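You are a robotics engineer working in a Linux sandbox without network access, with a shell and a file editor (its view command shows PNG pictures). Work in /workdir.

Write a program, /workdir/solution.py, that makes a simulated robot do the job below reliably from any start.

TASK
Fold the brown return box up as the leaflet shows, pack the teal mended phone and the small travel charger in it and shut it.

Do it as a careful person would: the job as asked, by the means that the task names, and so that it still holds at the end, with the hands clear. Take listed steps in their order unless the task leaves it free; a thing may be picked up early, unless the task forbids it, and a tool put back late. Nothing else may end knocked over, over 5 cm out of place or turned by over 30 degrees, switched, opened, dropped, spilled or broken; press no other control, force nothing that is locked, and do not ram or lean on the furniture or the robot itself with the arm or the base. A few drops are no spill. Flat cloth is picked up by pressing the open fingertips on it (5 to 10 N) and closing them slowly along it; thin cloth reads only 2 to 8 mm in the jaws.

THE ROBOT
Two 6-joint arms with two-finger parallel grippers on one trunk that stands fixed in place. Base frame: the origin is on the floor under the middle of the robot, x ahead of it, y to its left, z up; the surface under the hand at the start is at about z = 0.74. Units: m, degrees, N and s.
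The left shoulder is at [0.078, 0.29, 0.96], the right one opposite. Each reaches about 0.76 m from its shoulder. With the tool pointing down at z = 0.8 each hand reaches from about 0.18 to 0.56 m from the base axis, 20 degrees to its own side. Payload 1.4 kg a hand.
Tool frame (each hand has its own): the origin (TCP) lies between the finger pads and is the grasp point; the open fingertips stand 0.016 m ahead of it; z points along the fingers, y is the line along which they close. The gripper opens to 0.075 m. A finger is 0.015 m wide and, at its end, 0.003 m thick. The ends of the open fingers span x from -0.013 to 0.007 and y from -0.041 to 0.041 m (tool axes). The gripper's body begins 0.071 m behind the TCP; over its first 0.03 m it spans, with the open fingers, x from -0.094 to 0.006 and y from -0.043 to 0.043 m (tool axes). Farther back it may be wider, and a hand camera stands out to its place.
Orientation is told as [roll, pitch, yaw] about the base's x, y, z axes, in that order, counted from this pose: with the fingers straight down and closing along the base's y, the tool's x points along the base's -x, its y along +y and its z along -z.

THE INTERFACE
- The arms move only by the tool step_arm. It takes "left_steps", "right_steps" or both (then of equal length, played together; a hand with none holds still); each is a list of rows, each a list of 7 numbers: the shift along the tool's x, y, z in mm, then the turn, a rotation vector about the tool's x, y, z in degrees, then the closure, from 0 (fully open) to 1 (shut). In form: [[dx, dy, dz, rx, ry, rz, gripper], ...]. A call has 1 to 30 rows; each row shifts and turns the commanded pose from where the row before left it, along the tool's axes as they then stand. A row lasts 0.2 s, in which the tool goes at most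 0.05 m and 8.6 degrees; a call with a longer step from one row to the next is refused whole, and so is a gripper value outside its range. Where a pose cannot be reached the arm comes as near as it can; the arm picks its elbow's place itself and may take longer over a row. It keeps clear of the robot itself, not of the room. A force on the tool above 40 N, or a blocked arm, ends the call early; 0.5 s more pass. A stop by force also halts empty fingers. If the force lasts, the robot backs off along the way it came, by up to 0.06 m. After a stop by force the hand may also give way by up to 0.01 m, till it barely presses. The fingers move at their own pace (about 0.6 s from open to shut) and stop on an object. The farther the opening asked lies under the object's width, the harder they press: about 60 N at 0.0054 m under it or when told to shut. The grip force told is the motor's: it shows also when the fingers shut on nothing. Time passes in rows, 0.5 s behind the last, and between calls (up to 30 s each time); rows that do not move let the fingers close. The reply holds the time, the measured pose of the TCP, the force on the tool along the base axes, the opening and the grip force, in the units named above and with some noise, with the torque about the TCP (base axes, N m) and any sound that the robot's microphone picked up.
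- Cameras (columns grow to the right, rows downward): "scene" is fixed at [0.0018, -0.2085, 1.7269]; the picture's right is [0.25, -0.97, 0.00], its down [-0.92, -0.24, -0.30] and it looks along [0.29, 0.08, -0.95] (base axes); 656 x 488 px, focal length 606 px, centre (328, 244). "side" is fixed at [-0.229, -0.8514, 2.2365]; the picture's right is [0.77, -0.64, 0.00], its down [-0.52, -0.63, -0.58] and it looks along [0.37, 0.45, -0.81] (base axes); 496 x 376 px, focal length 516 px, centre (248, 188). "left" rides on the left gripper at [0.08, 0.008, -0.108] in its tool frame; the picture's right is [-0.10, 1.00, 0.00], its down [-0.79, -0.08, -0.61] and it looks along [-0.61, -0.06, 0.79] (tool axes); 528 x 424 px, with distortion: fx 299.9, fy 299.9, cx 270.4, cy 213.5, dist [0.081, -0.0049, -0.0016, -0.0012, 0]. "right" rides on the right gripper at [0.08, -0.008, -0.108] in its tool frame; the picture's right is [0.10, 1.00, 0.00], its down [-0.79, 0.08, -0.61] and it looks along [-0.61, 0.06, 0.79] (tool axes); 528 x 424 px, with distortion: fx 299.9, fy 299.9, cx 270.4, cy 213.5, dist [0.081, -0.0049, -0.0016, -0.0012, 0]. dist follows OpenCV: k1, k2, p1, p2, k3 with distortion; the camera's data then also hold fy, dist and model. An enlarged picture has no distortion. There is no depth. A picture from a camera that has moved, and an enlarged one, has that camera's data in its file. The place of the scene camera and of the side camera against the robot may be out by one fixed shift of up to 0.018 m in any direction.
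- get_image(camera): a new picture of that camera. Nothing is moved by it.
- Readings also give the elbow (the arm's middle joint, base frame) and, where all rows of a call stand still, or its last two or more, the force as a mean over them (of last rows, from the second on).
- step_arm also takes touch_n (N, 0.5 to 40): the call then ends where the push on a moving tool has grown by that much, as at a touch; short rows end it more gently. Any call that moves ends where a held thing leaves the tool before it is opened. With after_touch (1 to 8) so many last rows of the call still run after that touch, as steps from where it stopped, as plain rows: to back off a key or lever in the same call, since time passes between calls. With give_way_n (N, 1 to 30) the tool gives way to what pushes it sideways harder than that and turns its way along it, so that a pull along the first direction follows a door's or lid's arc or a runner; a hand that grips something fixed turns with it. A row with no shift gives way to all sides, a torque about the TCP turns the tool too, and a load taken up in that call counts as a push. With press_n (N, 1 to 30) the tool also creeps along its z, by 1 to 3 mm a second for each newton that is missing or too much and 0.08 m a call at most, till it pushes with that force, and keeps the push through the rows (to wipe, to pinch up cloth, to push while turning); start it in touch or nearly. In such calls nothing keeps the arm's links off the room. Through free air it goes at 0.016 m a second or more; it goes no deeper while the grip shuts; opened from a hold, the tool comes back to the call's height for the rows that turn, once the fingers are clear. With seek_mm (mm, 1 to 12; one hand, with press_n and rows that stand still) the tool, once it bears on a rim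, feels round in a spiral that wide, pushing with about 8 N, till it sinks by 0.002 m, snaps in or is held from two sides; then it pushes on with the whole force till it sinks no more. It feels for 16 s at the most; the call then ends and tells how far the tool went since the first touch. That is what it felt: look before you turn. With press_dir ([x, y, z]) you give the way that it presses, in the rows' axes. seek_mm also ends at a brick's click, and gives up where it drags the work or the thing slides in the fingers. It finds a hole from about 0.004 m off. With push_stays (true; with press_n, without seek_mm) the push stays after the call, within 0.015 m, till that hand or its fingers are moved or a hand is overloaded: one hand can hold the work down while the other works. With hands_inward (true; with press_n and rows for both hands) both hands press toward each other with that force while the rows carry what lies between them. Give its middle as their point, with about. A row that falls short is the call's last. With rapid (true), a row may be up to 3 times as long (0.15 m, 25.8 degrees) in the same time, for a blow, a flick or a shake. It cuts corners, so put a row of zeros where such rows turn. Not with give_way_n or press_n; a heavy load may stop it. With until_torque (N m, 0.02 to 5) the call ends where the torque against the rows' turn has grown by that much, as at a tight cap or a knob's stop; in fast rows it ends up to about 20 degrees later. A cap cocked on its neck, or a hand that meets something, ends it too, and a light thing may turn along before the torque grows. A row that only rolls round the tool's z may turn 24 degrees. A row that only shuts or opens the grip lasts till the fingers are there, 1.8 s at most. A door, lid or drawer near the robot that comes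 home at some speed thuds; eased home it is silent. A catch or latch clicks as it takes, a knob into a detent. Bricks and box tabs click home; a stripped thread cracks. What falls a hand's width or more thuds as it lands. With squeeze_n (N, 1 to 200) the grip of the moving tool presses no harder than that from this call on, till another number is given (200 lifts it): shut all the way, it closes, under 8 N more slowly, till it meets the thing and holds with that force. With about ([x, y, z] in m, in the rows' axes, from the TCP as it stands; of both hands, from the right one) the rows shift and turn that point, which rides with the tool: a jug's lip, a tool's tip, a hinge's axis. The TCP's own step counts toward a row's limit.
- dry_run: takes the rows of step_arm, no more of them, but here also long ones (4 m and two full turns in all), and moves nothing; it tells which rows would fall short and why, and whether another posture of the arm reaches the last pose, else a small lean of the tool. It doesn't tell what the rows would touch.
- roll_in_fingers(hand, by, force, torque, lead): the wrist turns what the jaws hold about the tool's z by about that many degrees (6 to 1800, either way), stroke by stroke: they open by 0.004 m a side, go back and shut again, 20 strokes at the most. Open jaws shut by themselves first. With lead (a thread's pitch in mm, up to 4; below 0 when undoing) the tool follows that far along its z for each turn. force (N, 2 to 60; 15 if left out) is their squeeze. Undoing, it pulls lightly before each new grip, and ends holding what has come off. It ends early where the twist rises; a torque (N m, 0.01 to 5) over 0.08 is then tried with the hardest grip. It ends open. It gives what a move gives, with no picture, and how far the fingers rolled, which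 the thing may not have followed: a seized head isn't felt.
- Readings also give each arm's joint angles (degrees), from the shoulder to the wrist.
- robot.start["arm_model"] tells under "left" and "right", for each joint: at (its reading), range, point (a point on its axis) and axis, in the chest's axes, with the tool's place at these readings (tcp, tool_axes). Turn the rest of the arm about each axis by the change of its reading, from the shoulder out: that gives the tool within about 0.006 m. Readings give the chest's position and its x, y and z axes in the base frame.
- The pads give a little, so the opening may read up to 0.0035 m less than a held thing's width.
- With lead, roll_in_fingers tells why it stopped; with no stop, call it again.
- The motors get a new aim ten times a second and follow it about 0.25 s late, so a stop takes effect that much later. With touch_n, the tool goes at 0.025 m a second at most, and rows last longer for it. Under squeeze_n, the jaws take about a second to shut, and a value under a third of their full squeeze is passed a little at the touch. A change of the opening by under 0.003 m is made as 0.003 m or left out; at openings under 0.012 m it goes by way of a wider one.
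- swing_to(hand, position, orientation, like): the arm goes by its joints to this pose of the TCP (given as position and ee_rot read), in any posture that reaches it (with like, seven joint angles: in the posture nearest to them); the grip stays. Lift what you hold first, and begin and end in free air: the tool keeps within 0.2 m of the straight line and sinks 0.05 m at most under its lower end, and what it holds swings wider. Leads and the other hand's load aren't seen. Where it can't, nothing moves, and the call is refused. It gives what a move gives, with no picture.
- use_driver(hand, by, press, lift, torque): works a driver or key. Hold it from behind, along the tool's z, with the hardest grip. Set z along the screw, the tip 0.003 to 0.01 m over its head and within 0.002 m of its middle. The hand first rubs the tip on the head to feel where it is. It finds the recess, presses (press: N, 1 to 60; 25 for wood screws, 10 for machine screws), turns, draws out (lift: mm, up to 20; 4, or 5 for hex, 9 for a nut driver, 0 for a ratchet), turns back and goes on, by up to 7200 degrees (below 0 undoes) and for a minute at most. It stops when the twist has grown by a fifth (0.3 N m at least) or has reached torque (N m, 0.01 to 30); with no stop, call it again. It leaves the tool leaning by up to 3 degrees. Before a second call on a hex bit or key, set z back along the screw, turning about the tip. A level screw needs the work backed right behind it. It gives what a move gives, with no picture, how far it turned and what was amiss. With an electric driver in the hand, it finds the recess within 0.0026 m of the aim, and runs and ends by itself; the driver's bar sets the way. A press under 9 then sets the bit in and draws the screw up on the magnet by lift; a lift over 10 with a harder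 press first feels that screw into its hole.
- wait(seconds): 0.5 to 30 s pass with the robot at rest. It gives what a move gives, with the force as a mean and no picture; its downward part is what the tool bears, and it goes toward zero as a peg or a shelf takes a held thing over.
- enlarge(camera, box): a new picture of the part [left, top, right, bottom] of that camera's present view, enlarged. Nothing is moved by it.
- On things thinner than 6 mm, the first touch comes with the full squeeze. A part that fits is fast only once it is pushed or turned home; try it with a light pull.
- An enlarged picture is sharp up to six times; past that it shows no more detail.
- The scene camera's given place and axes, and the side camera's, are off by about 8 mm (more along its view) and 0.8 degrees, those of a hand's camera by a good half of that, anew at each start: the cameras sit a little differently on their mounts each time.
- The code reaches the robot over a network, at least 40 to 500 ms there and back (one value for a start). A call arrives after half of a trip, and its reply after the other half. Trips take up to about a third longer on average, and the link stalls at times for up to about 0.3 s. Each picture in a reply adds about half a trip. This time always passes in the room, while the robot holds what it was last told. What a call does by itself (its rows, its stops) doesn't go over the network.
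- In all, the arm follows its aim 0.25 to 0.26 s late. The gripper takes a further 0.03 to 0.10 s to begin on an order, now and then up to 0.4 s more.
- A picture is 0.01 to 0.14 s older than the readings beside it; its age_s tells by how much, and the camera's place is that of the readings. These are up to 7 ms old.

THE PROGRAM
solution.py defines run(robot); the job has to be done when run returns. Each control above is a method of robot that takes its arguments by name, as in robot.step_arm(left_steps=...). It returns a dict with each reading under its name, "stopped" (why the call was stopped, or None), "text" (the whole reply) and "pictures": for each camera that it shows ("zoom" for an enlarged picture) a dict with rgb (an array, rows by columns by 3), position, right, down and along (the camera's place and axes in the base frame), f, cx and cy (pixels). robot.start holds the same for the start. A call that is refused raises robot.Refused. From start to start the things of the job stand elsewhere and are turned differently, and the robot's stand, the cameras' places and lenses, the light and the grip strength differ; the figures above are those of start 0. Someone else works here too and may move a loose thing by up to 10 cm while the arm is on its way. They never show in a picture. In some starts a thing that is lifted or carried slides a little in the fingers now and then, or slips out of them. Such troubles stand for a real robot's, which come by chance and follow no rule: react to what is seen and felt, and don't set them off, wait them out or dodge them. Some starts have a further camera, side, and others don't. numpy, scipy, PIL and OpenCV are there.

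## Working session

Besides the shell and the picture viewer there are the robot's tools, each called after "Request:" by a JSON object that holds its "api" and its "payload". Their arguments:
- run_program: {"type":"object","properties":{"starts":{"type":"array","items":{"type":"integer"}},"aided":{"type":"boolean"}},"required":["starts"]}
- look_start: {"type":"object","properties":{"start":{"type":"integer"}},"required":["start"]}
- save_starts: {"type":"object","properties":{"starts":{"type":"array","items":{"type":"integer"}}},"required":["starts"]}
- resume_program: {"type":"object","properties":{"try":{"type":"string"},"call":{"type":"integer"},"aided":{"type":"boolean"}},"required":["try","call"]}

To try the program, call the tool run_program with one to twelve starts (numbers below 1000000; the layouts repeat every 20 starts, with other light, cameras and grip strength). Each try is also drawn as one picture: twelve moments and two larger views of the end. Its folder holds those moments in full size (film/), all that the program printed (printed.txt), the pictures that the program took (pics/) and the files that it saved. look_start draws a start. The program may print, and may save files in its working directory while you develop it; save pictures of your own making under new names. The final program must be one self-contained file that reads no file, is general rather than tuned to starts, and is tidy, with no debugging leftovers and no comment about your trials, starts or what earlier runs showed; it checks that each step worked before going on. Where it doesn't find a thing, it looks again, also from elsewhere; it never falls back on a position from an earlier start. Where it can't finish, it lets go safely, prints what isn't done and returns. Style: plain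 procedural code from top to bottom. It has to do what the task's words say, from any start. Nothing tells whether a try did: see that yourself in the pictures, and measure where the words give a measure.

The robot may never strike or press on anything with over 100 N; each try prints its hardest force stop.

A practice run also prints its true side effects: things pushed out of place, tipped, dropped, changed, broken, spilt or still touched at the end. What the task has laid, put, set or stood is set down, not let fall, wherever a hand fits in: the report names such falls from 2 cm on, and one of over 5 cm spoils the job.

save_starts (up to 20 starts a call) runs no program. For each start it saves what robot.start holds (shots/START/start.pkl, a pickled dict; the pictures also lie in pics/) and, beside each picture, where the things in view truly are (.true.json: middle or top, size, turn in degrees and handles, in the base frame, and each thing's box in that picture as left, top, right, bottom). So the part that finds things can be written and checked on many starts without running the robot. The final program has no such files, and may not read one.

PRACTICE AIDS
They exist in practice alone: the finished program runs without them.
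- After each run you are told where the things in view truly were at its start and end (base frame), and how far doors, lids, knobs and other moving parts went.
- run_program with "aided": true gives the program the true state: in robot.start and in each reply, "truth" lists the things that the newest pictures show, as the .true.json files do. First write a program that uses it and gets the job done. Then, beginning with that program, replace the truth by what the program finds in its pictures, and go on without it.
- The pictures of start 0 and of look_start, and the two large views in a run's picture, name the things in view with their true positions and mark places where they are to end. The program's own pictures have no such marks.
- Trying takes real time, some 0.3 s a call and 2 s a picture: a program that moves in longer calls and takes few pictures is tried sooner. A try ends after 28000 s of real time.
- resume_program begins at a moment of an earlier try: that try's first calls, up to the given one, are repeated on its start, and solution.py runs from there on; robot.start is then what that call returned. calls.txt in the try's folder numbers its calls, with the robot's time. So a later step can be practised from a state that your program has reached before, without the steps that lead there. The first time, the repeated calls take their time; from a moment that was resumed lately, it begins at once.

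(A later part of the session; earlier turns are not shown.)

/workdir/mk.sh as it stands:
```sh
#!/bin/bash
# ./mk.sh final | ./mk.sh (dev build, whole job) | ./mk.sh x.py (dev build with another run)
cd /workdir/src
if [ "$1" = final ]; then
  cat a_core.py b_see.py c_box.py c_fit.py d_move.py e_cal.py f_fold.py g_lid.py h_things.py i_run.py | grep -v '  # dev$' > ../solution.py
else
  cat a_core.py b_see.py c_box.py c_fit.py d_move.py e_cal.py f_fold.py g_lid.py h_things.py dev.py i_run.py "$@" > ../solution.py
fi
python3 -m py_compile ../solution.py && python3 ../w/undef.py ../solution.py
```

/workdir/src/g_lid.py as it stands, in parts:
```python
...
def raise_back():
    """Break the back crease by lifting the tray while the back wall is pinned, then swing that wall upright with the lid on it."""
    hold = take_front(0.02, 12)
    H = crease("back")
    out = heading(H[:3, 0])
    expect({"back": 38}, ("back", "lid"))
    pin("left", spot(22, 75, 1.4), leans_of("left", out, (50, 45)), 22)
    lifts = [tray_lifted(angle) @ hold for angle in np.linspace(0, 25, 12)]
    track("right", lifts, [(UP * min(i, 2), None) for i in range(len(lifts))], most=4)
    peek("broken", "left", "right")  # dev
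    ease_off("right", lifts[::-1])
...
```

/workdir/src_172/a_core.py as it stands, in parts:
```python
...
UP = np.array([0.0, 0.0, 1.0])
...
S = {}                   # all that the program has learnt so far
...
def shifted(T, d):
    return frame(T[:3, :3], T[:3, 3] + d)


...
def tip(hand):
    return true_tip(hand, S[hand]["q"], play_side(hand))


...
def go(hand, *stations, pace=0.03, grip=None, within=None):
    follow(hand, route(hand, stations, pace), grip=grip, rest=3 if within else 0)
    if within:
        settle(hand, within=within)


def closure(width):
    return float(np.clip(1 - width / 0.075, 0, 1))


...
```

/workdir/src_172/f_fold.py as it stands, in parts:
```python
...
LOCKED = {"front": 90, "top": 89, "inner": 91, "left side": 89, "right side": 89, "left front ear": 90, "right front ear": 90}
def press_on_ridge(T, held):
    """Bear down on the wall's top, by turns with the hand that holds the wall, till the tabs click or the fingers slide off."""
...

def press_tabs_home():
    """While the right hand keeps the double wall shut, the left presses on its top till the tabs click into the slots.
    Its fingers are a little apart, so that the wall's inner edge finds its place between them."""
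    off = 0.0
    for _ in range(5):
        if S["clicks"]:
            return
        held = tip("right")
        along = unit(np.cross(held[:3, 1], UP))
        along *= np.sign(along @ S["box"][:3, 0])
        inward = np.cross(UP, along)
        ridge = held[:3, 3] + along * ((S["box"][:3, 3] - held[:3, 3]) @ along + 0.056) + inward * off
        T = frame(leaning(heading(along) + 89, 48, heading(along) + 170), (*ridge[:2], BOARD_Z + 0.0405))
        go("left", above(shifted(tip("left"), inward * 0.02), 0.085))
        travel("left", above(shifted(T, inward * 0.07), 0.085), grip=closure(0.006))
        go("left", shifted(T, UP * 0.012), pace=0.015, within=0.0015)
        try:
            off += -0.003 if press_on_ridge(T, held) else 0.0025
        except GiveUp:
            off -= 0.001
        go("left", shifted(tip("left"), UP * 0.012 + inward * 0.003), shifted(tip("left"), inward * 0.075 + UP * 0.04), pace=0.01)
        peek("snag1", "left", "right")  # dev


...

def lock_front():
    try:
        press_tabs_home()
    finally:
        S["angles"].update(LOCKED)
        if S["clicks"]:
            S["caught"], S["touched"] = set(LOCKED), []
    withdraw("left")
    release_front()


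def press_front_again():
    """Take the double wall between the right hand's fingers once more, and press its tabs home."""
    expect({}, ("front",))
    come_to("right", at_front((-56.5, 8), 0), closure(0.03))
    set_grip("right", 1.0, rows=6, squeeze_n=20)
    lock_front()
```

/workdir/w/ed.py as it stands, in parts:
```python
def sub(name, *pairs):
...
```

```bash
cd /workdir && cat > w/e1.py <<'E'
from ed import *
sub("f_fold.py",
 ('''def press_tabs_home():
    """While the right hand keeps the double wall shut, the left presses on its top till the tabs click into the slots.
    Its fingers are a little apart, so that the wall's inner edge finds its place between them."""
    off = 0.0
    for _ in range(5):
        if S["clicks"]:
            return
''', '''def press_tabs_home(enough):
    """While the right hand keeps the double wall shut, the left presses on its top till the tabs click into the slots.
    Its fingers are a little apart, so that the wall's inner edge finds its place between them."""
    off = 0.0
    for _ in range(5):
        if S["clicks"] or S["firm presses"] >= enough:
            return
'''),
 ('''            off += -0.003 if press_on_ridge(T, held) else 0.0025
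        except GiveUp:
            off -= 0.001
        go("left", shifted(tip("left"), UP * 0.012 + inward * 0.003), shifted(tip("left"), inward * 0.075 + UP * 0.04), pace=0.01)
''', '''            slid_off = press_on_ridge(T, held)
            S["firm presses"] += not slid_off
            off += -0.003 if slid_off else 0.0025
        except GiveUp:
            off -= 0.001
        clear = shifted(tip("left"), UP * 0.012 + inward * 0.003)
        go("left", clear, pace=0.004, grip=closure(0.013))
        go("left", shifted(clear, inward * 0.072 + UP * 0.028), pace=0.01)
'''),
 ('''def lock_front():
    try:
        press_tabs_home()
    finally:
        S["angles"].update(LOCKED)
        if S["clicks"]:
''', '''def lock_front(enough=np.inf):
    """The front wall counts as locked at a click, or after enough firm presses."""
    S["firm presses"] = 0
    try:
        press_tabs_home(enough)
    finally:
        S["angles"].update(LOCKED)
        if S["clicks"] or S["firm presses"] >= enough:
'''),
 ('''    """Take the double wall between the right hand's fingers once more, and press its tabs home."""
''', '''    """The wall stays shut by itself, yet no click was heard, as when it falls between two calls: take the wall and press again."""
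'''),
 ('''squeeze_n=20)
    lock_front()
''', '''squeeze_n=20)
    lock_front(2)
'''))
sub("g_lid.py", ('''then swing that wall upright with the lid on it."""''', '''then swing that wall upright with the lid on it.
    The fingertips slide down the lid as it rises, so that the lid's own crease takes little of the bend."""'''))
E
PYTHONPATH=w python3 w/e1.py && ./mk.sh final && cat src/b_see.py
```

```text
unused: []
twice: set() lines 2262 longest 149


# ---------------------------------------------------------------- the blank (mm; u to its right, v toward the lid)

HALF_OUTLINE = [
    (27.5, -145.3), (30.5, -148.3), (60.5, -148.3), (63, -145.3), (75.8, -145.3), (78.7, -107.7), (79, -102),
    (83.3, -102), (83.3, -68), (82, -62), (82.5, -59), (84.8, -59), (84.8, -109.3), (109.3, -109.3), (119, -89.5),
    (119, -59), (121, -59), (121, 59), (119, 59), (119, 85), (109, 105), (85, 105), (85, 59), (82, 59), (82, 102),
    (78.3, 102), (78.3, 107.3), (83.5, 108.2), (88.3, 111.3), (96.3, 119.5), (102.5, 129), (108.4, 141),
    (108.4, 195.5), (78.3, 208), (78.3, 215), (72.3, 215.5), (60.5, 245.3)]
OUTLINE = np.array(HALF_OUTLINE + [(-u, v) for u, v in HALF_OUTLINE[::-1]]) / 1000


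def edge_samples(polygon, step, shortest):
    """Points along a polygon's longer edges, with the outward normals."""
    turn = np.sign(cv2.contourArea(polygon.astype(np.float32), True))
    points, normals = [], []
    for a, b in zip(polygon, np.roll(polygon, -1, 0)):
        length = norm(b - a)
        if length >= shortest:
            n = max(1, int((length - 0.003) / step))
            for t in (np.arange(n) + 0.5) / n:
                points.append(a + (b - a) * (0.0015 + t * (length - 0.003)) / length)
                normals.append(turn * np.array([b[1] - a[1], a[0] - b[0]]) / length)
    return np.array(points), np.array(normals)


def lying(x, y, yaw):
    return frame(rz(yaw), (x, y, BOARD_Z + CARD / 2))


# ---------------------------------------------------------------- cameras

def camera_frame(picture):
    u, _, v = np.linalg.svd(np.stack([picture["right"], picture["down"], picture["along"]], 1))
    return frame(u @ v, picture["position"])


def pixels(picture, X):
    """Where points given in the camera's own axes fall in the picture."""
    depth = np.maximum(X[..., 2], 1e-3)
    x, y = X[..., 0] / depth, X[..., 1] / depth
    if picture.get("dist") is not None:
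        k1, k2, p1, p2, k3 = picture["dist"]
        r2 = np.minimum(x * x + y * y, 4)
        k = 1 + r2 * (k1 + r2 * (k2 + r2 * k3))
        x, y = x * k + 2 * p1 * x * y + p2 * (r2 + 2 * x * x), y * k + p1 * (r2 + 2 * y * y) + 2 * p2 * x * y
    return np.stack([picture["cx"] + picture["f"] * x, picture["cy"] + picture.get("fy", picture["f"]) * y], -1)


def project(picture, X):
    return pixels(picture, carry(inv(picture["pose"]), X))


def hand_camera(hand, q, side, fix=None):
    fix = S[hand]["fix"] if fix is None else fix
    return true_tip(hand, q, side, fix) @ S[hand]["mount"] @ nudge(fix[12:18])


def look(camera):
    picture = dict(S["robot"].get_image(camera=camera)["pictures"][camera])
    if camera in HANDS:
        picture.update(hand=camera, q=S[camera]["q"], side=play_side(camera), width=S[camera]["width"])
        picture["pose"] = hand_camera(camera, picture["q"], picture["side"])
    else:
        picture["pose"] = camera_frame(picture) @ nudge(S["scene_fix"])
    picture["hidden"] = robot_mask(picture)
    return picture


def look_closely(points):
    """An enlarged part of the scene camera's view that holds these points."""
    view = S["scene"]
    spots = project(view, points)
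    middle, half = (spots.max(0) + spots.min(0)) / 2, (spots.max(0) - spots.min(0)) / 2 + 8
    size = np.array(view["rgb"].shape[1::-1])
    half = size * np.clip((half / size).max(), 1 / 12, 0.5)
    middle = np.clip(middle, half, size - half)
    box = [int(v) for v in (*(middle - half), *(middle + half))]
    picture = dict(S["robot"].enlarge(camera="scene", box=box)["pictures"]["zoom"])
    picture["pose"] = camera_frame(picture) @ nudge(S["scene_fix"])
    picture["hidden"] = robot_mask(picture)
    return picture


def corners(xs, ys, zs):
    return np.array([(x, y, z) for x in xs for y in ys for z in zs]) / 1000


BODY = [corners((-80, 75), (-130, 130), (1480,)), corners((-90, 170), (-450, 450), (860,))]     # the robot's head and shelf


def hand_shapes(width):
    """Convex pieces of a gripper, in the axes of its fingertips."""
    shapes = []
    for s in (-1, 1):
        half = width * 500
        cuts = [corners((back, 7), (s * half, s * (half + thick)), (-depth,))
                for depth, back, thick in ((0, -6, 2.5), (29, -32, 8), (52, -55, 18), (77, -98, 28), (90, -98, 28))]
        shapes += [np.vstack(pair) for pair in zip(cuts, cuts[1:])]
    return shapes + [corners((-98, 10), (-48 - width * 100, 48 + width * 100), (-82, -112))]


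def arm_shapes(hand):
    """Convex pieces of a whole arm as it stands, in the base frame."""
    T = tip(hand)
    shapes = [carry(T, s) for s in hand_shapes(S[hand]["width"])]
    shapes += [carry(T, corners((-80, -8), (-36, 36), (-110, -165))), carry(T, corners((-20, 80), (-2, 18), (-117, -133))),
               carry(T, corners((72, 112), (-20, 24), (-106, -146)))]
    joints = links(hand, S[hand]["q"])[:4]
    ball = np.vstack([corners((-577, 577), (-577, 577), (-577, 577)), np.eye(3), -np.eye(3)])
    for a, b, radius in zip(joints, joints[1:], (0.06, 0.055, 0.065)):
        shapes.append(np.vstack([a + ball * radius, b + ball * radius]))
    return shapes


def robot_mask(picture):
    """The part of a picture that the robot may cover."""
    mask = np.zeros(picture["rgb"].shape[:2], np.uint8)
    for hand in HANDS:
        shapes = arm_shapes(hand)
        for shape in shapes[:9] if picture.get("hand") == hand else shapes:
            X = carry(inv(picture["pose"]), shape)
            if (X[:, 2] > 0.01).sum() > 2:
                spots = np.clip(pixels(picture, X[X[:, 2] > 0.01]), -5000, 5000)
                cv2.fillConvexPoly(mask, cv2.convexHull(spots.astype(np.int32)), 1)
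    grow = 9 if S["calibrated"] else 31
    return cv2.dilate(mask, np.ones((grow, grow), np.uint8)) > 0


def sample(image, spots):
    spots = spots.astype(np.float32)
    return cv2.remap(image, spots[..., 0], spots[..., 1], cv2.INTER_LINEAR, borderValue=(np.nan,) * 3)


def brownness(picture):
    rgb = cv2.GaussianBlur(picture["rgb"].astype(np.float32), (0, 0), 0.7)
    return rgb[..., 0] - rgb[..., 2]


def steepest_fall(image, spots, normals, reach):
    """How far along each normal the image falls most steeply, and by how much."""
    steps = np.arange(-reach - 1, reach + 1.01, 0.5)
    profile = sample(image, spots[:, None] + steps[None, :, None] * normals[:, None])
    fall = profile[:, :-4] - profile[:, 4:]
    seen = np.isfinite(fall[:, fall.shape[1] // 2])
    fall = np.nan_to_num(fall)
    i, k = np.arange(len(fall)), np.clip(fall.argmax(1), 1, fall.shape[1] - 2)
    a, b, c = fall[i, k - 1], fall[i, k], fall[i, k + 1]
    return steps[2:-2][k] + 0.5 * np.clip(0.5 * (a - c) / np.minimum(a - 2 * b + c, -1e-6), -1, 1), b * seen


def from_above(picture, image, xs, ys, z):
    """The image as a map of the plane at height z: rows along x, columns along y."""
    x, y = np.meshgrid(xs, ys, indexing="ij")
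    X = carry(inv(picture["pose"]), np.stack([x, y, np.full_like(x, z)], -1))
    spots = pixels(picture, X)
    spots[X[..., 2] < 0.02] = -9
    return sample(image, spots)


def warmth(picture):
    rgb = cv2.GaussianBlur(picture["rgb"].astype(np.float32), (0, 0), 0.8)
    return (rgb[..., 0] - rgb[..., 2]) / (rgb[..., 0] + rgb[..., 2] + 10)


def search_blank(picture):
    """The best match of the blank's outline on the table, and how clearly it stands out."""
    cell, half = 0.005, 56
    xs, ys = np.arange(-0.1, 1.0, cell), np.arange(-0.5, 0.75, cell)
    image = warmth(picture)
    image[picture["hidden"]] = np.nan
    view = from_above(picture, image, xs, ys, BOARD_Z + CARD)
    known = np.isfinite(view).astype(np.float32)
    view = np.nan_to_num(view)
    best = (-1, None)
    for yaw in np.arange(0, 360, 5) * DEG:
        inside = np.zeros((2 * half + 1,) * 2, np.uint8)
        cv2.fillPoly(inside, [np.int32(((OUTLINE @ rz(yaw)[:2, :2].T)[:, ::-1] / cell + half) * 16)], 1, shift=4)
        around = cv2.dilate(inside, np.ones((9, 9), np.uint8)) - inside
        rim = inside - cv2.erode(inside, np.ones((9, 9), np.uint8))
        means = []
        for part in (rim, around):
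            part = (part / part.sum()).astype(np.float32)
            share = cv2.matchTemplate(known, part, cv2.TM_CCORR)
            means.append(cv2.matchTemplate(view, part, cv2.TM_CCORR) / np.maximum(share, 0.01))
        score = (means[0] - means[1]) * np.sqrt(np.clip(share, 0, 1)) * (share > 0.4)
        i, j = np.unravel_index(score.argmax(), score.shape)
        if score[i, j] > best[0]:
            best = (score[i, j], lying(xs[i + half], ys[j + half], yaw))
    return best


def aim_roughly(picture, image, pose, points, normals):
    """Turn the camera, and move it along its view, so that the blank's outline best parts the card from what lies around it."""
    turns = Rotation.from_rotvec(corners(range(-10, 11), range(-10, 11), range(-6, 7, 2)) * 1000 * DEG).as_matrix()
    best = (-np.inf, pose)
    for nearer in (0, 0.015, -0.015, 0.03, -0.03, 0.045):
        T = shifted(pose, -unit(pose[:3, 3]) * nearer)
        inner, outer = (carry(T, np.c_[points, 0 * points[:, 0]] + s * normals) @ turns.transpose(0, 2, 1) for s in (-0.004, 0.004))
        fall = sample(image, pixels(picture, inner)) - sample(image, pixels(picture, outer))
        scores = np.nansum(fall, 1) / (np.isfinite(fall).sum(1) + 40)
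        if scores.max() > best[0]:
            best = (scores.max(), frame(turns[scores.argmax()]) @ T)
    return best[1]


def fit_blank(picture, guess):
    """The flat blank's pose in the camera's axes, by its outline, with the weight that it deserves."""
    points, normals = edge_samples(OUTLINE, 0.003, 0.008)
    keep = (np.abs(np.abs(points[:, 0]) - 0.0835) > 0.0035) | (np.abs(points[:, 1]) > 0.11)
    points, normals = points[keep], np.c_[normals[keep], np.zeros(keep.sum())]
    image = brownness(picture)
    image[picture["hidden"]] = np.nan
    pose = inv(picture["pose"]) @ guess
    if "hand" in picture:
        pose = aim_roughly(picture, image, pose, points[::2], normals[::2])
    first = pose
    for reach in (24, 16, 16, 12, 8, 5, 3, 3) if "hand" in picture else (30, 20, 10, 5, 3, 3):
        facing = ((inv(pose)[:2, 3] - points) * normals[:, :2]).sum(1) > 0
        X = np.c_[points, np.where(facing, -CARD / 2, CARD / 2)]
        spots = pixels(picture, carry(pose, X))
        along = pixels(picture, carry(pose, X + np.cross(UP, normals) * 0.001)) - spots
        across = along[:, ::-1] * (1, -1) / np.maximum(np.linalg.norm(along, axis=1), 1e-9)[:, None]
        across *= np.sign((across * (pixels(picture, carry(pose, X + normals * 0.001)) - spots)).sum(1))[:, None]
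        offset, fall = steepest_fall(image, spots, across, reach)
        good = (fall > 8) & (carry(pose, X)[:, 2] > 0.02)
        if good.sum() < 40:
            return None
        X, across, found = X[good], across[good], (spots + offset[:, None] * across)[good]
        for _ in range(4):
            misses = [((pixels(picture, carry(pose @ nudge(x), X)) - found) * across).sum(1)
                      for x in np.vstack([np.zeros(6), np.eye(6) * 1e-5])]
            miss, J = misses[0], (np.array(misses[1:]) - misses[0]).T / 1e-5
            weight = 1 / (1 + (miss / max(0.5, reach / 6)) ** 2) ** (2 if reach < 8 else 1)
            H = J.T @ (J * weight[:, None])
            prior = np.diag([1e3, 1e3, 1e3, 1e3, 1e3, 1e2]) * reach ** 2
            moved = inv(first) @ pose
            pull = prior @ np.r_[moved[:3, 3], rotvec(moved[:3, :3])]
            pose = pose @ nudge(-np.linalg.solve(H + prior, J.T @ (weight * miss) + pull))
    close = np.abs(miss) < 1
    if close.sum() < 50 or close.mean() < 0.7:
        return None
    return pose, np.linalg.inv(H + np.eye(6))


def find_edge(picture, image, T, along, across, slopes, least):
    """The line along T's x at which the board gives way to the bright table on its +y side: a frame on it, or None."""
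    view = from_above({**picture, "pose": inv(T) @ picture["pose"]}, image, along, across, 0)
    dark = np.maximum(np.roll(view, 12, 1), np.roll(view, 30, 1)) < 0.25
    rise = np.clip(np.nan_to_num(np.roll(view, -3, 1) - np.roll(view, 3, 1)), 0, 0.4) * (dark & (np.roll(view, -8, 1) > 0.2))
    rows = np.arange(len(along))
    lines = np.vstack([np.arange(30, len(across) - 10)[:, None] + np.int32(np.round(slope * along * 1000)) for slope in slopes])
    lines = np.clip(lines, 8, len(across) - 9)
    scores = rise[rows, lines].sum(1)
    if scores.max() < least:
        return None
    columns = lines[scores.argmax()]
    near = rise[rows[:, None], columns[:, None] + np.arange(-7, 8)] ** 2
    good = near.max(1) > 0.4 * np.percentile(near.max(1)[near.max(1) > 0], 70)
    found = (across[columns] + near @ np.arange(-7, 8) / np.maximum(near.sum(1), 1e-9) / 1000)[good]
    dx, dy, x, y = cv2.fitLine(np.float32(np.c_[along[good], found] * 1000), cv2.DIST_WELSCH, 1.0, 0.01, 0.001).ravel()
    slope = np.clip(dy / dx, min(slopes), max(slopes))
    return T @ frame(rz(np.arctan(slope)), (0, (y - x * slope) / 1000, 0))


def find_board(picture):
    """A frame on the board's left edge at about x = 0.4, whose y points off the board, and the x at which the board begins.
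    A near edge that the robot hides is too near to matter."""
    image = np.log(cv2.GaussianBlur(picture["rgb"].astype(np.float32).sum(2), (0, 0), 0.7) + 10)
    blank = np.zeros(image.shape, np.uint8)
    cv2.fillPoly(blank, [np.int32(project(picture, carry(S["box"], np.c_[OUTLINE, 0 * OUTLINE[:, 0]])))], 1)
    image[picture["hidden"] | (cv2.dilate(blank, np.ones((11, 11), np.uint8)) > 0)] = np.nan
    image -= np.nanpercentile(from_above(picture, image, np.arange(0.38, 0.52, 0.004), np.arange(-0.25, 0.12, 0.004), BOARD_Z), 35)
    slopes, first = np.arange(-0.16, 0.16, 0.004), -0.15
    start = frame(p=(0.4, 0, BOARD_Z))
    near = find_edge(picture, image, start @ frame(rz(90 * DEG)), np.arange(-0.33, 0.15, 0.004), np.arange(-0.08, 0.26, 0.001), slopes, 14)
    if near is not None:
        start = start @ frame(rz(yaw_of(near) - 90 * DEG))
        slopes, first = np.arange(-2, 3) * 0.004, (inv(start) @ near)[0, 3]
    edge = find_edge(picture, image, start, np.arange(first, first + 0.55, 0.004), np.arange(0.07, 0.46, 0.001), slopes, 3)
    if edge is None:
        return None, None
    return edge @ frame(p=(0.4 - edge[0, 3], 0, 0)), edge[0, 3] + first


def find_apexes(picture):
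    """The corners of the two open fingertips, where they show against something bright."""
    image = cv2.GaussianBlur(picture["rgb"][..., 0].astype(np.float32), (0, 0), 0.7)
    found = []
    for s in (-1, 1):
        T = inv(S[picture["hand"]]["mount"])
        guess = pixels(picture, carry(T, np.array([APEX * (1, s, 1), APEX * (1, s, 1) + (0, s * 0.0044, -0.024)])))
        x, y = guess[0].astype(int)
        patch = image[y - 50:y + 60, x - 45:x + 45]
        low, high = np.percentile(patch, [4, 60])
        dark = (patch < (low + high) / 2).astype(np.uint8)
        count, labels = cv2.connectedComponents(cv2.morphologyEx(dark, cv2.MORPH_OPEN, np.ones((4, 4), np.uint8)))
        finger = labels == np.bincount(labels[-1], minlength=count + 1)[1:].argmax() + 1
        rows, columns = np.nonzero(finger)
        if high < 2 * low or not len(rows) or not 10 < rows.min() < 90 or finger[rows.min() + 6].sum() > 22:
            return None
        top = np.array([columns[rows <= rows.min() + 1].mean() + x - 45, rows.min() + y - 50.0])
        down = unit(guess[1] - guess[0])
        out = s * np.array([down[1], -down[0]])
        edge = top + np.arange(7, 26)[:, None] * down
        offset, fall = steepest_fall(-image, edge, np.tile(out, (len(edge), 1)), 6)
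        slope, side = np.polyfit(np.arange(7, 26), offset, 1)
        end, fall_end = steepest_fall(-image, top + (side - np.arange(2, 4.1))[:, None] * out, np.tile(-down, (3, 1)), 4)
        if min(fall.min(), fall_end.min()) < 0.2 * (high - low) or abs(slope) > 0.15:
            return None
        found.append(top + side * out - end.mean() * down)
    return np.array(found)


# ---------------------------------------------------------------- calibration

APEX = np.array([0.005, 0.0406, -0.0003])      # outer corner of an open fingertip on the camera's side
# Per arm: joint zeros, shift and tilt of its foot, shift and turn of its camera on the mount.
FIX_GUESS = np.r_[np.zeros(10), -1.0 * DEG, np.zeros(7)]
FIX_SPREAD = np.r_[np.array([1, 1, 1, 3, 3, 3]) * DEG, [0.005] * 3, np.array([0.2, 0.3, 0.05]) * DEG,
                   [0.006] * 3, [0.4 * DEG] * 3]
SCENE_SPREAD = np.r_[[0.012] * 3, [0.8 * DEG] * 3]
VIEW_NOISE = np.diag(np.r_[[0.0005] * 3, [0.1 * DEG] * 3] ** 2)


def use_view(picture):
    """Add a picture of the flat blank to what the calibration goes by."""
    fit = fit_blank(picture, S["box"])
    if fit is None:
        return False
    hand = picture.get("hand")
    view = dict(seen=fit[0], weight=np.linalg.cholesky(np.linalg.inv(fit[1] + VIEW_NOISE)).T, spell=len(S["spells"]) - 1)
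    if hand:
        S[hand]["views"].append(dict(view, q=picture["q"], side=picture["side"]))
        apexes = find_apexes(picture) if picture["width"] > 0.074 else None
        if apexes is not None:
            S[hand]["apexes"].append(apexes)
            S[hand]["lens"] = {k: picture[k] for k in ("f", "fy", "cx", "cy", "dist") if k in picture}
    else:
        S["scene_views"].append(dict(view, pose=camera_frame(picture)))
    return True


def calibrate():
    """Find the errors of both arms and of the cameras, and the blank's places, that explain all views best."""
    def unpack(x):
        fixes = {hand: FIX_GUESS + FIX_SPREAD * x[18 * i:18 * i + 18] for i, hand in enumerate(HANDS)}
        return fixes, SCENE_SPREAD * x[36:42], [lying(*p) for p in x[42:].reshape(-1, 3) * 0.01]

    def misfit(view, camera, box):
        D = inv(view["seen"]) @ inv(camera) @ box
        return view["weight"] @ np.r_[D[:3, 3], cv2.Rodrigues(D[:3, :3])[0].ravel()]

    def misfits(x):
        fixes, scene, boxes = unpack(x)
        out = [misfit(v, v["pose"] @ nudge(scene), boxes[v["spell"]]) for v in S["scene_views"]]
        for hand in HANDS:
            out += [misfit(v, hand_camera(hand, v["q"], v["side"], fixes[hand]), boxes[v["spell"]]) for v in S[hand]["views"]]
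            if S[hand]["apexes"]:
                X = carry(inv(S[hand]["mount"] @ nudge(fixes[hand][12:])), [APEX * (1, -1, 1), APEX])
                out.append((pixels(S[hand]["lens"], X) - np.median(S[hand]["apexes"], 0)).ravel() / 0.4)
        return np.concatenate(out + [x[:42]])

    start = np.r_[S["errors"], np.ravel([(*T[:2, 3], yaw_of(T)) for T in S["spells"]]) * 100]
    result = least_squares(misfits, start, loss="soft_l1", f_scale=2.0, xtol=1e-5, ftol=1e-4, max_nfev=25)
    fixes, S["scene_fix"], S["spells"] = unpack(result.x)
    S["errors"], S["box"] = result.x[:42], S["spells"][-1]
    S["scene"]["pose"] = camera_frame(S["scene"]) @ nudge(S["scene_fix"])
    for hand in HANDS:
        S[hand]["fix"] = fixes[hand]
        for view in S[hand]["views"]:
            view["miss"] = np.abs(misfit(view, hand_camera(hand, view["q"], view["side"]), S["spells"][view["spell"]])).max()


def review(hand, pictures):
    """Fit a hand's pictures once more with what they have taught, and leave out those that contradict the rest."""
    calibrate()
    views = S[hand]["views"] = []
    for picture in pictures:
        use_view(dict(picture, pose=hand_camera(hand, picture["q"], picture["side"])))
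    calibrate()
    while views and max(view["miss"] for view in views) > 5:
        views.pop(np.argmax([view["miss"] for view in views]))
        calibrate()


def viewpoint(hand, target, R, distance):
    """The fingertips' pose from which the hand camera has the target just ahead of the fingers."""
    return frame(R, target - R @ (S[hand]["mount"][:3, 3] + distance * unit([-0.38, 0, 0.92])))


def park(hand):
    return frame(tool(-UP, [-1, 0, 0]), (0.22, 0.46 if hand == "left" else -0.46, 0.96))
```

```bash
cd /workdir && cat src/c_fit.py src/e_cal.py src/h_things.py
```

```text
# ---------------------------------------------------------------- seeing the box as it is folded

def mirrored(half):
    return half + [(-u, v) for u, v in half[::-1]]


PANELS = {"base": mirrored([(81.5, -61.6), (81.5, 61.6)]), "front": mirrored([(83.3, -100.7), (83.3, -61.6)]),
          "top": mirrored([(79, -107.7), (79, -100.7)]), "inner": mirrored([(60.5, -148.3), (75.8, -145.3), (78.7, -107.7)]),
          "back": mirrored([(82, 61.6), (82, 100.5)]), "lid": mirrored([(78.3, 100.5), (78.3, 213.6)]),
          "flap": mirrored([(72.3, 213.6), (60.5, 245.3)])}
for side, s in SIDES.items():
    for part, shape in {"side": [(81.5, -59), (121, -59), (121, 59), (81.5, 59)],
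                        "front ear": [(84.8, -109.3), (109.3, -109.3), (119, -89.5), (119, -58.1), (84.8, -58.1)],
                        "back ear": [(85, 58.1), (119, 58.1), (119, 85), (109, 105), (85, 105)],
                        "wing": [(77, 107), (88.3, 111.3), (99, 123), (108.4, 141), (108.4, 195.5), (77, 208.5)]}.items():
        PANELS[f"{side} {part}"] = [(s * u, v) for u, v in shape[::s]]
CORNERS = np.array([shape + shape[-1:] * (6 - len(shape)) for shape in PANELS.values()]) / 1000
SLABS = np.concatenate([np.pad(CORNERS, ((0, 0), (0, 0), (0, 1)), constant_values=z) for z in (-CARD / 2, CARD / 2)], 1)
OUTWARD = (np.roll(CORNERS, -1, 1) - CORNERS)[..., ::-1] * (1, -1)
HINGES = {name: (flat_crease(name), inv(flat_crease(name))) for name in CREASES}


def ribbon_samples():
    """Points on the cut edges that show the card's flutes, with their normals and their panels' numbers."""
    samples = [(i, point, normal) for i, name in enumerate(PANELS) if " " in name
               for point, normal in zip(*edge_samples(np.array(PANELS[name]) / 1000, 0.003, 0.015)) if normal[0] * np.sign(point[0]) > 0.8]
    owners, points, normals = map(np.array, zip(*samples))
    return owners, np.c_[points, 0 * owners], np.c_[normals, 0 * owners]


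RIBBON_PANELS, RIBBON_POINTS, RIBBON_NORMALS = ribbon_samples()


def panel_moves(state):
    moves = {"base": lying(state["x"] / 1000, state["y"] / 1000, state["yaw"] * DEG)}
    for name, (parent, _, _) in CREASES.items():
        moves[name] = moves[parent] @ HINGES[name][0] @ frame(ry(-state[name] * DEG)) @ HINGES[name][1]
    return np.array([moves[name] for name in PANELS])


def slab_corners(moves):
    return SLABS @ moves[:, :3, :3].transpose(0, 2, 1) + moves[:, None, :3, 3]


def silhouette(picture, moves):
    mask = np.zeros(picture["rgb"].shape[:2], np.uint8)
    for spots in np.int32(np.clip(project(picture, slab_corners(moves)), -4000, 4000) * 16):
        cv2.fillConvexPoly(mask, cv2.convexHull(spots), 1, shift=4)
    return mask


def ribbons(picture, moves):
    """Where the cut edges fall in the picture, and how squarely each shows; 0 where a panel hides it."""
    R, eye = moves[:, :3, :3], picture["pose"][:3, 3]
    X = np.einsum("nij,nj->ni", R[RIBBON_PANELS], RIBBON_POINTS) + moves[RIBBON_PANELS, :3, 3]
    facing = np.einsum("nij,nj->ni", R[RIBBON_PANELS], RIBBON_NORMALS) @ unit(eye - X[0])
    start, end = (X - moves[:, None, :3, 3]) @ R, (eye - moves[:, None, :3, 3]) @ R
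    share = start[..., 2:] / (start[..., 2:] - end[..., 2:])
    hits = (start + share * (end - start))[..., :2]
    inside = (hits @ OUTWARD.transpose(0, 2, 1) <= (CORNERS * OUTWARD).sum(2)[:, None]).all(2)
    covered = (inside & (share[..., 0] > 1e-4) & (share[..., 0] < 1)).any(0)
    return project(picture, X), np.clip(1.6 * facing - 0.4, 0, 1) * ~covered


def covered_by(picture, shapes):
    mask = np.zeros(picture["rgb"].shape[:2], np.uint8)
    for shape in shapes:
        cv2.fillConvexPoly(mask, cv2.convexHull(np.int32(np.clip(project(picture, shape), -9000, 9000))), 1)
    return mask > 0


def read_card(picture):
    """Add to a picture its grain (mm per pixel), and how much each pixel looks like card and like a cut edge."""
    grain = 1000 * norm(picture["pose"][:3, 3] - S["box"][:3, 3]) / picture["f"]
    warm = warmth(picture)
    grey = np.percentile(warm[~picture["hidden"]], 25)
    brown = np.percentile(warm[~picture["hidden"]], 97)
    card = np.clip((warm - (grey + 0.6 * (brown - grey))) / (0.15 * (brown - grey)), -1, 1)
    body = covered_by(picture, [] if "hand" in picture else BODY)
    card = np.where(body & (card < 0), 0.3 * card, card) * ~picture["hidden"]
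    light = cv2.GaussianBlur(np.log(picture["rgb"][..., 0].astype(np.float32) + 8), (0, 0), 0.55 / grain)
    slope_x, slope_y = (cv2.Sobel(light, -1, *order, scale=1 / (8 * grain)) for order in ((1, 0), (0, 1)))
    a, b, c = (cv2.GaussianBlur(part, (0, 0), 1.3 / grain) for part in (slope_x ** 2, slope_x * slope_y, slope_y ** 2))
    flutes = np.sqrt(np.maximum((a + c) / 2 - np.hypot((a - c) / 2, b), 0))
    flutes *= cv2.dilate(np.uint8(card > 0), np.ones((int(6 / grain) | 1,) * 2, np.uint8))
    flutes = np.minimum(flutes / max(np.percentile(flutes[flutes > 0], 98.5), 0.04), 1.3)
    picture.update(grain=grain, card=np.float32(card), flutes=np.float32(flutes), unsure=picture["hidden"] | body)
    return picture


def agreement(pictures, state):
    """How well the box in this state explains the pictures, in square millimetres."""
    moves, total = panel_moves(state), 0.0
    for picture in pictures:
        mask = silhouette(picture, moves)
        spots, facing = ribbons(picture, moves)
        total += cv2.mean(picture["card"], mask)[0] * cv2.countNonZero(mask) * picture["grain"] ** 2
        total += 24 * facing @ np.nan_to_num(sample(picture["flutes"], spots[None])[0] - 0.25)
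    return total


def shift_roughly(picture, state, turns):
    """The best place for the box's silhouette anywhere in the picture, turned by one of these angles."""
    step = max(1, round(3 / picture["grain"]))
    card = cv2.blur(picture["card"], (step, step))[::step, ::step]
    size = [2 * n for n in card.shape]
    spectrum, best = np.fft.rfft2(card, size), (-np.inf,)
    for turn in turns:
        mask = silhouette(picture, panel_moves({**state, "yaw": state["yaw"] + turn}))[::step, ::step]
        scores = np.fft.irfft2(spectrum * np.fft.rfft2(mask, size).conj(), size)
        best = max(best, (scores.max(), turn, np.unravel_index(scores.argmax(), size)))
    shift = step * ((np.array(best[2]) + card.shape) % size - card.shape)[::-1]
    middle = np.array([state["x"], state["y"], 1000 * BOARD_Z + 15]) / 1000
    slopes = project(picture, middle + np.eye(3)[:2] / 1000) - project(picture, middle)
    dx, dy = np.linalg.solve(slopes.T, shift)
    return {**state, "x": state["x"] + dx, "y": state["y"] + dy, "yaw": state["yaw"] + best[1]}


def fit_state(pictures, state, groups):
    """Search each group of creases through all their angles, and polish the pose and all angles in smaller and smaller steps."""
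    expected = dict(state)
    searched = {name for group in groups for name in group}
    free = [name for name in CREASES if name in searched or state[name] > 15 and name not in S["caught"]]

    def merit(state):
        return agreement(pictures, state) - sum(min(abs(state[name] - expected[name]), 20) * (1.5 if name in searched else 3) for name in free)

    def polish(state, steps):
        best = merit(state)
        for step in steps:
            for name in ["x", "y", "yaw"] + free:
                for sense in (1, -1):
                    while True:
                        trial = {**state, name: state[name] + sense * step * {"x": 1, "y": 1, "yaw": 0.5}.get(name, 2)}
                        score = merit(trial)
                        if score <= best or name in CREASES and not 0 <= trial[name] < 125:
                            break
                        state, best = trial, score
        return state

    state = polish(state, (2, 1))
    for group in groups:
        grid = itertools.product(range(0, 116, 3 * len(group) + len(group) // 3 * 5), repeat=len(group))
        state = max([state] + [{**state, **dict(zip(group, angles))} for angles in grid], key=merit)
    return polish(state, (2, 1, 1, 0.5, 0.5, 0.25))


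def outline_match(picture, state):
    """The share of the box's outline that has card just inside and none just outside, and the share that is in view.
    The floor, which shows past the board's near edge, may be as brown as the card."""
    floor = covered_by(picture, [carry(S["edge"], corners((-400, 1000 * S["near"] - 400), (-700, 300), (0,)))])
    mask = silhouette(picture, panel_moves(state))
    inside, outside = (cv2.distanceTransform(m, cv2.DIST_L2, 3) * picture["grain"] for m in (mask, 1 - mask))
    rim, ring = (inside > 3) & (inside < 5.5), (outside > 3) & (outside < 5.5) & ~floor
    seen = ~picture["unsure"]
    wrong = (rim & seen & (picture["card"] < 0)).sum() + (ring & seen & (picture["card"] > 0)).sum()
    return 1 - 2 * wrong / (((rim | ring) & seen).sum() + 1), ((rim | ring) & seen).sum() / ((rim | ring).sum() + 1)


def box_state():
    return {**S["angles"], "x": S["box"][0, 3] * 1000, "y": S["box"][1, 3] * 1000, "yaw": yaw_of(S["box"]) / DEG}


# ---------------------------------------------------------------- getting one's bearings

# Views of the blank for a hand camera: the hand's pitch, roll and turn (degrees), and the distance.
SURVEY = [(5, 0, 0, .36), (0, 0, 60, .3), (25, 25, 50, .26), (30, 0, 0, .2), (25, -25, -50, .26), (0, 0, -60, .28), (0, 0, 0, .22)]


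def look_at_blank():
    return look_closely(carry(S["box"], np.c_[OUTLINE * 1.1, 0 * OUTLINE[:, 0]]))


def find_blank():
    for _ in range(3):
        S["scene"] = look("scene")
        _, S["box"] = search_blank(S["scene"])
        S["spells"].append(S["box"])
        if use_view(look_at_blank()):
            calibrate()
            return
        S["spells"].pop()
    raise Unfinished("the flat box is not to be seen")


def blank_has_stayed():
    fit = fit_blank(look_at_blank(), S["box"])
    if fit is None:
        return False
    moved = inv(S["scene_views"][-1]["seen"]) @ fit[0]
    shift = S["scene_views"][-1]["pose"][:3, :3] @ (fit[0] - S["scene_views"][-1]["seen"])[:3, 3]
    sight = unit(S["box"][:3, 3] - S["scene"]["pose"][:3, 3])
    return norm(np.cross(shift, sight)) < 0.002 and abs(yaw_of(moved)) < 1 * DEG


def survey(hand):
    middle = carry(S["box"], (0, 0.02, 0))
    way = np.arctan2(*(middle - ARM_FOOT[hand])[1::-1])
    pictures = []
    for pitch, roll, turn, distance in SURVEY:
        turns = (rz(way) @ ry(-(pitch + more) * DEG) @ rx(roll * DEG) @ POINT_DOWN @ rz(turn * DEG) for more in range(0, 40, 5))
        T = next((T for T in (viewpoint(hand, middle, R, distance) for R in turns) if slack(hand, T) > 3), None)
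        if T is not None:
            a, b = S[hand]["aim"], joints_for(hand, T)
            send({hand: list(np.linspace(a, b, int(np.abs(b - a).max() / (6 * DEG)) + 2)[1:]) + [b] * 2})
            pictures.append(look(hand))
            if use_view(pictures[-1]) and len(S[hand]["views"]) < 3:
                calibrate()
    go(hand, shifted(tip(hand), UP * 0.08), park(hand))
    review(hand, pictures)


def get_bearings():
    """Find the blank and the board's edge, and calibrate both arms on views of the blank."""
    for hand in HANDS:
        swing(hand, park(hand))
    find_blank()
    for hand in HANDS * 3:
        if not S[hand]["views"]:
            try:
                survey(hand)
            except GiveUp:
                S[hand]["views"] = []
                clear_hands()
            if len(S[hand]["views"]) < 4 or not blank_has_stayed():
                print("   again", hand, len(S[hand]["views"]))  # dev
                S[hand]["views"] = []
                find_blank()
    if not all(S[hand]["views"] for hand in HANDS):
        raise Unfinished("a hand's camera does not show the box")
    calibrate()
    S["calibrated"] = True
    S["edge"], S["near"] = find_board(S["scene"])
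    if S["edge"] is None:
        S["edge"], S["near"] = find_board(look_closely(corners((250, 750), (-100, 400), (1000 * BOARD_Z,))))
    if S["edge"] is None:
        raise Unfinished("the board's edge is not to be seen")
    print("cal", [(len(S[h]["views"]), len(S[h]["apexes"])) for h in HANDS], "edge", S["edge"][1, 3].round(3), round(yaw_of(S["edge"]) / DEG), S["near"].__round__(3))  # dev


# ---------------------------------------------------------------- the phone and the charger

SIZES = {"phone": np.array([0.112, 0.046, 0.017]), "charger": np.array([0.045, 0.032, 0.023])}     # the charger without its prongs
BERTHS = {"phone": 0.025, "charger": -0.022}       # where each lies in the box, toward the lid from its middle
BITES = {"phone": 0.004, "charger": 0.012}           # how high above their undersides the fingertips take them


def blobs(name, picture):
    """Patches on the table that look like the thing, as (misfit, pose on the board)."""
    rgb = np.log(cv2.GaussianBlur(picture["rgb"].astype(np.float32), (0, 0), 0.7) + 6)
    image = rgb[..., 1] - rgb[..., 0] if name == "phone" else rgb.min(2)
    image[picture["hidden"]] = np.nan
    size = SIZES[name]
    xs, ys = np.arange(0.1, 0.8, 0.001), np.arange(-0.55, 0.5, 0.001)
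    view = np.min([from_above(picture, image, xs, ys, BOARD_Z + share * size[2]) for share in ((0.3, 0.9) if name == "phone" else (0.8,))], 0)
    if not np.isfinite(view).any():
        return
    if name == "phone":
        levels, tidying = np.nanpercentile(view, 80) + np.array([-0.2, -0.12, -0.05, 0.035, 0.06, 0.1, 0.17, 0.3]), cv2.MORPH_CLOSE
    else:
        levels, tidying = np.arange(3.9, 5.5, 0.12), cv2.MORPH_OPEN
    for level in levels:
        mask = cv2.morphologyEx(np.uint8(view > level), tidying, np.ones((9, 9), np.uint8))
        for contour in cv2.findContours(mask, cv2.RETR_LIST, cv2.CHAIN_APPROX_SIMPLE)[0]:
            (column, row), sides, angle = cv2.minAreaRect(contour)
            off = np.abs(np.sort(sides)[::-1] - size[:2] * 1000 - 2)
            filled = cv2.contourArea(cv2.convexHull(contour) if name == "phone" else contour) / (sides[0] * sides[1] + 1)
            if off.max() < 16 and filled > 0.75 and cv2.contourArea(contour, True) < 0:
                yaw = (90 - angle if sides[0] > sides[1] else -angle) * DEG
                pose = frame(rz(yaw), (xs[0] + row / 1000, ys[0] + column / 1000, BOARD_Z))
                ring = sample(view, cv2.boxPoints(((column, row), (sides[0] + 18, sides[1] + 18), angle))[None])
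                core = sample(view, cv2.boxPoints(((column, row), (sides[0] - 14, sides[1] - 14), angle))[None])
                contrast = np.nanmin(core) - np.nanmax(ring) if name == "charger" and np.isfinite(ring).any() else 1
                yield off.sum() / 20 + 3 * (1 - filled) - min(contrast, 1), pose


def find_thing(name, pictures, near=None):
    """The thing's pose, or None; where it is expected near a place, patches far from there count less."""
    found = [(misfit + (0 if near is None else 6 * norm((pose - near)[:2, 3]) - 0.25), pose)
             for picture in pictures for misfit, pose in blobs(name, picture)]
    found.sort(key=lambda pair: pair[0])
    if name == "charger" and "phone" in S:
        found = [pair for pair in found if (np.abs(inv(S["phone"]) @ pair[1])[:2, 3] > SIZES["phone"][:2] / 2).any()]
    S["dbg"] = found  # dev
    if found and found[0][0] < 0.45:
        pose = found[0][1]
        return shifted(pose, UP * CARD * (np.abs(inv(S["box"]) @ pose)[:2, 3] < (0.08, 0.06)).all())


def locate(name, near):
    """Look for a thing with the scene camera, and from above with the right hand where that fails."""
    pictures = [look_closely(corners((-260, 260), (-240, 240), (0,)) + (x, y, BOARD_Z)) for x, y in ((0.42, -0.17), (0.38, 0.1))]
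    for hint in (near, None):
        pose = find_thing(name, pictures, hint)
        if pose is not None:
            return pose
    for x, y in [S["box"][:2, 3]] * bool(S["caught"]) + [(0.32, -0.25), (0.48, -0.25), (0.46, -0.05), (0.32, 0.0)]:
        travel("right", overlooking("right", np.array([x, y, BOARD_Z])), grip=0.0)
        pose = find_thing(name, [look("right")])
        if pose is not None:
            withdraw("right")
            return pose
    raise GiveUp(f"the {name} is not to be seen")


def locate_things():
    for name in SIZES:
        S[name] = locate(name, S.get(name))


def berth(name):
    return S["box"] @ frame(p=(0, BERTHS[name], CARD / 2))


def is_packed(name):
    """Whether the thing lies in the box, clear of where the lid's wings and flap come down."""
    u, v, _ = carry(inv(S["box"]) @ S[name], corners((-500, 500), (-500, 500), (0,)) * SIZES[name]).T
    return np.abs(u).max() < 0.072 and v.min() > -0.053 and v.max() < 0.06


def carrying_plans(name):
    """Ways to take a thing across its width and set it in its berth: over it, on it, before the box, over the berth, in it."""
    for tilt in (0, 12, -10, 24, 33):
        for ends in ((0, 0), (180, 0), (0, 180), (180, 180)):
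            hold = frame(leaning(0, tilt, 0), (0, 0, BITES[name] + 0.005 * abs(np.sin(tilt * DEG))))
            take, put = (T @ frame(rz(end * DEG)) @ hold for T, end in zip((S[name], berth(name)), ends))
            before = shifted(put, S["box"][:3, 1] * (-0.075 - SIZES[name][1] / 2 - BERTHS[name]))
            yield [shifted(take, UP * 0.075), take, shifted(before, UP * 0.04), shifted(put, UP * 0.052), put]


def free_spot(name):
    """The nearest place on the board that is well within the right hand's reach, off the box's way and away from the other thing."""
    others = [S[thing][:2, 3] for thing in SIZES if thing != name and thing in S]
    spots = itertools.product(np.linspace(max(0.3, S["near"] + 0.05), 0.45, 6), np.linspace(-0.14, max(-0.26, S["edge"][1, 3] - 0.52), 5))
    return min(map(np.array, spots), key=lambda p: norm(p - S[name][:2, 3]) + sum(9 * max(0, 0.12 - norm(p - q)) for q in others))


def shifting_plans(name):
    """Holds, askew if need be, on a thing that lies in the way or out of reach: over it, on it, and on a free spot."""
    shift = np.r_[free_spot(name) - S[name][:2, 3], 0]
    for twist, roll, tilt, end in itertools.product((0, 18, -18), (0, 11, -11), (0, 15, -12, 30, -22, 42), (0, 180)):
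        height = max(BITES[name], 0.002 + 0.033 * abs(np.sin(roll * DEG))) + 0.005 * abs(np.sin(tilt * DEG))
        hold = S[name] @ frame(rz((end + twist) * DEG) @ rx(roll * DEG) @ leaning(0, tilt, 0), (0, 0, height))
        yield [shifted(hold, UP * 0.06), hold, shifted(hold, shift)]


def topple_phone():
    """The phone stands on its edge between the fingers: push it over, toward the middle of the board."""
    T = tip("right")
    way = T[:3, 1] * np.sign(T[:2, 1] @ (free_spot("phone") - T[:2, 3]))
    set_grip("right", 0.0, squeeze_n=200)
    go("right", above(T, 0.038), shifted(above(T, 0.038), way * 0.055), pace=0.008)


def take(name, plans):
    """Close in on a thing until the hand camera shows it where it is expected, and grip it; returns the rest of the way."""
    width = SIZES[name][1]
    height = 0.06
    for _ in range(6):
        hold = best_of("right", plans(name), 8)[1]
        over = shifted(hold, UP * height + hold[:3, 0] * height * SIZES[name][0] * 4)
        come_to("right", over, closure(width + 0.028), 0.1 * (height > 0.05), height / 15)
        last, picture = S[name], look("right")
        keep(f"{S['robot'].n}_{name}", picture)  # dev
        seen = find_thing(name, [picture], last)
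        if seen is None and norm(last[:2, 3] - S["missed"]) > 0.025:
            S["missed"] = last[:2, 3]
            raise GiveUp(f"the {name} is not where it was")
        S[name] = last if seen is None else seen
        moved = norm((S[name] - last)[:2, 3])
        if moved > 0.006: print(name, height, (S[name] - last)[:3, 3] * 1000, round(S["dbg"][0][0], 2))  # dev
        if height < 0.05 and moved < 0.004:
            break
        height = 0.06 if moved > 0.02 else 0.03
    plan = best_of("right", plans(name), 8)
    go("right", plan[1], pace=0.01, within=0.002)
    peek("taking", "right")  # dev
    if (tip("right") - plan[1])[2, 3] > 0.005:
        raise GiveUp(f"a finger has come down on the {name}")
    set_grip("right", 1.0, rows=6, squeeze_n=35)
    peek("taken", "right")  # dev
    if not 0.6 * width < S["right"]["width"] < width + (0.004 if plans is carrying_plans else 0.012):
        if name == "phone" and 0.012 < S["right"]["width"] < 0.02:
            topple_phone()
        raise GiveUp(f"the {name} is not in the fingers")
    return plan[2:]


def set_down(T):
    follow("right", [shifted(T, UP * z) for z in (0.003, 0.001, 0, 0)], downward((0, 1, 2, 2)), rest=2)
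    peek("down", "right")  # dev
    set_grip("right", closure(S["right"]["width"] + 0.006), squeeze_n=200)
    go("right", drawn_back(tip("right"), 0.05), pace=0.01)
    withdraw("right")


def shift_thing(name):
    end, = take(name, shifting_plans)
    go("right", shifted(tip("right"), UP * 0.04), shifted(end, UP * 0.04), pace=0.015, within=0.003)
    go("right", shifted(end, UP * 0.005), pace=0.01)
    set_down(end)
    S[name] = locate(name, end)


def pack(name):
    for _ in range(3):
        if first_clear("right", carrying_plans(name), 8, 2) is None:
            shift_thing(name)
        else:
            break
    before, over, put = take(name, carrying_plans)
    taken = tip("right")
    try:
        if (np.abs(inv(S["box"]) @ S[name])[:2, 3] > (0.1, 0.08)).any():
            go("right", shifted(taken, UP * 0.043), pace=0.012)
            travel("right", before)
        go("right", above(tip("right"), over[2, 3] - BOARD_Z), pace=0.012, within=0.002)
        peek("held", "right")  # dev
        travel("right", over)
        settle("right", within=0.0015)
        go("right", shifted(put, UP * 0.005), pace=0.01, within=0.0015)
    except GiveUp as trouble:
        if "left the tool" not in str(trouble):
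            come_to("right", shifted(taken, UP * 0.005), None, 0.07)
            set_down(taken)
        raise
    set_down(put)
    S[name] = locate(name, put)
```

```bash
cd /workdir && rm -rf src_177 && cp -r src src_177 && ./mk.sh final && cp solution.py w/final_177.py && grep -n "dev\b\|peek\|trace\|ckpt\|pickle" solution.py
```

```text
unused: []
twice: set() lines 2262 longest 149
```

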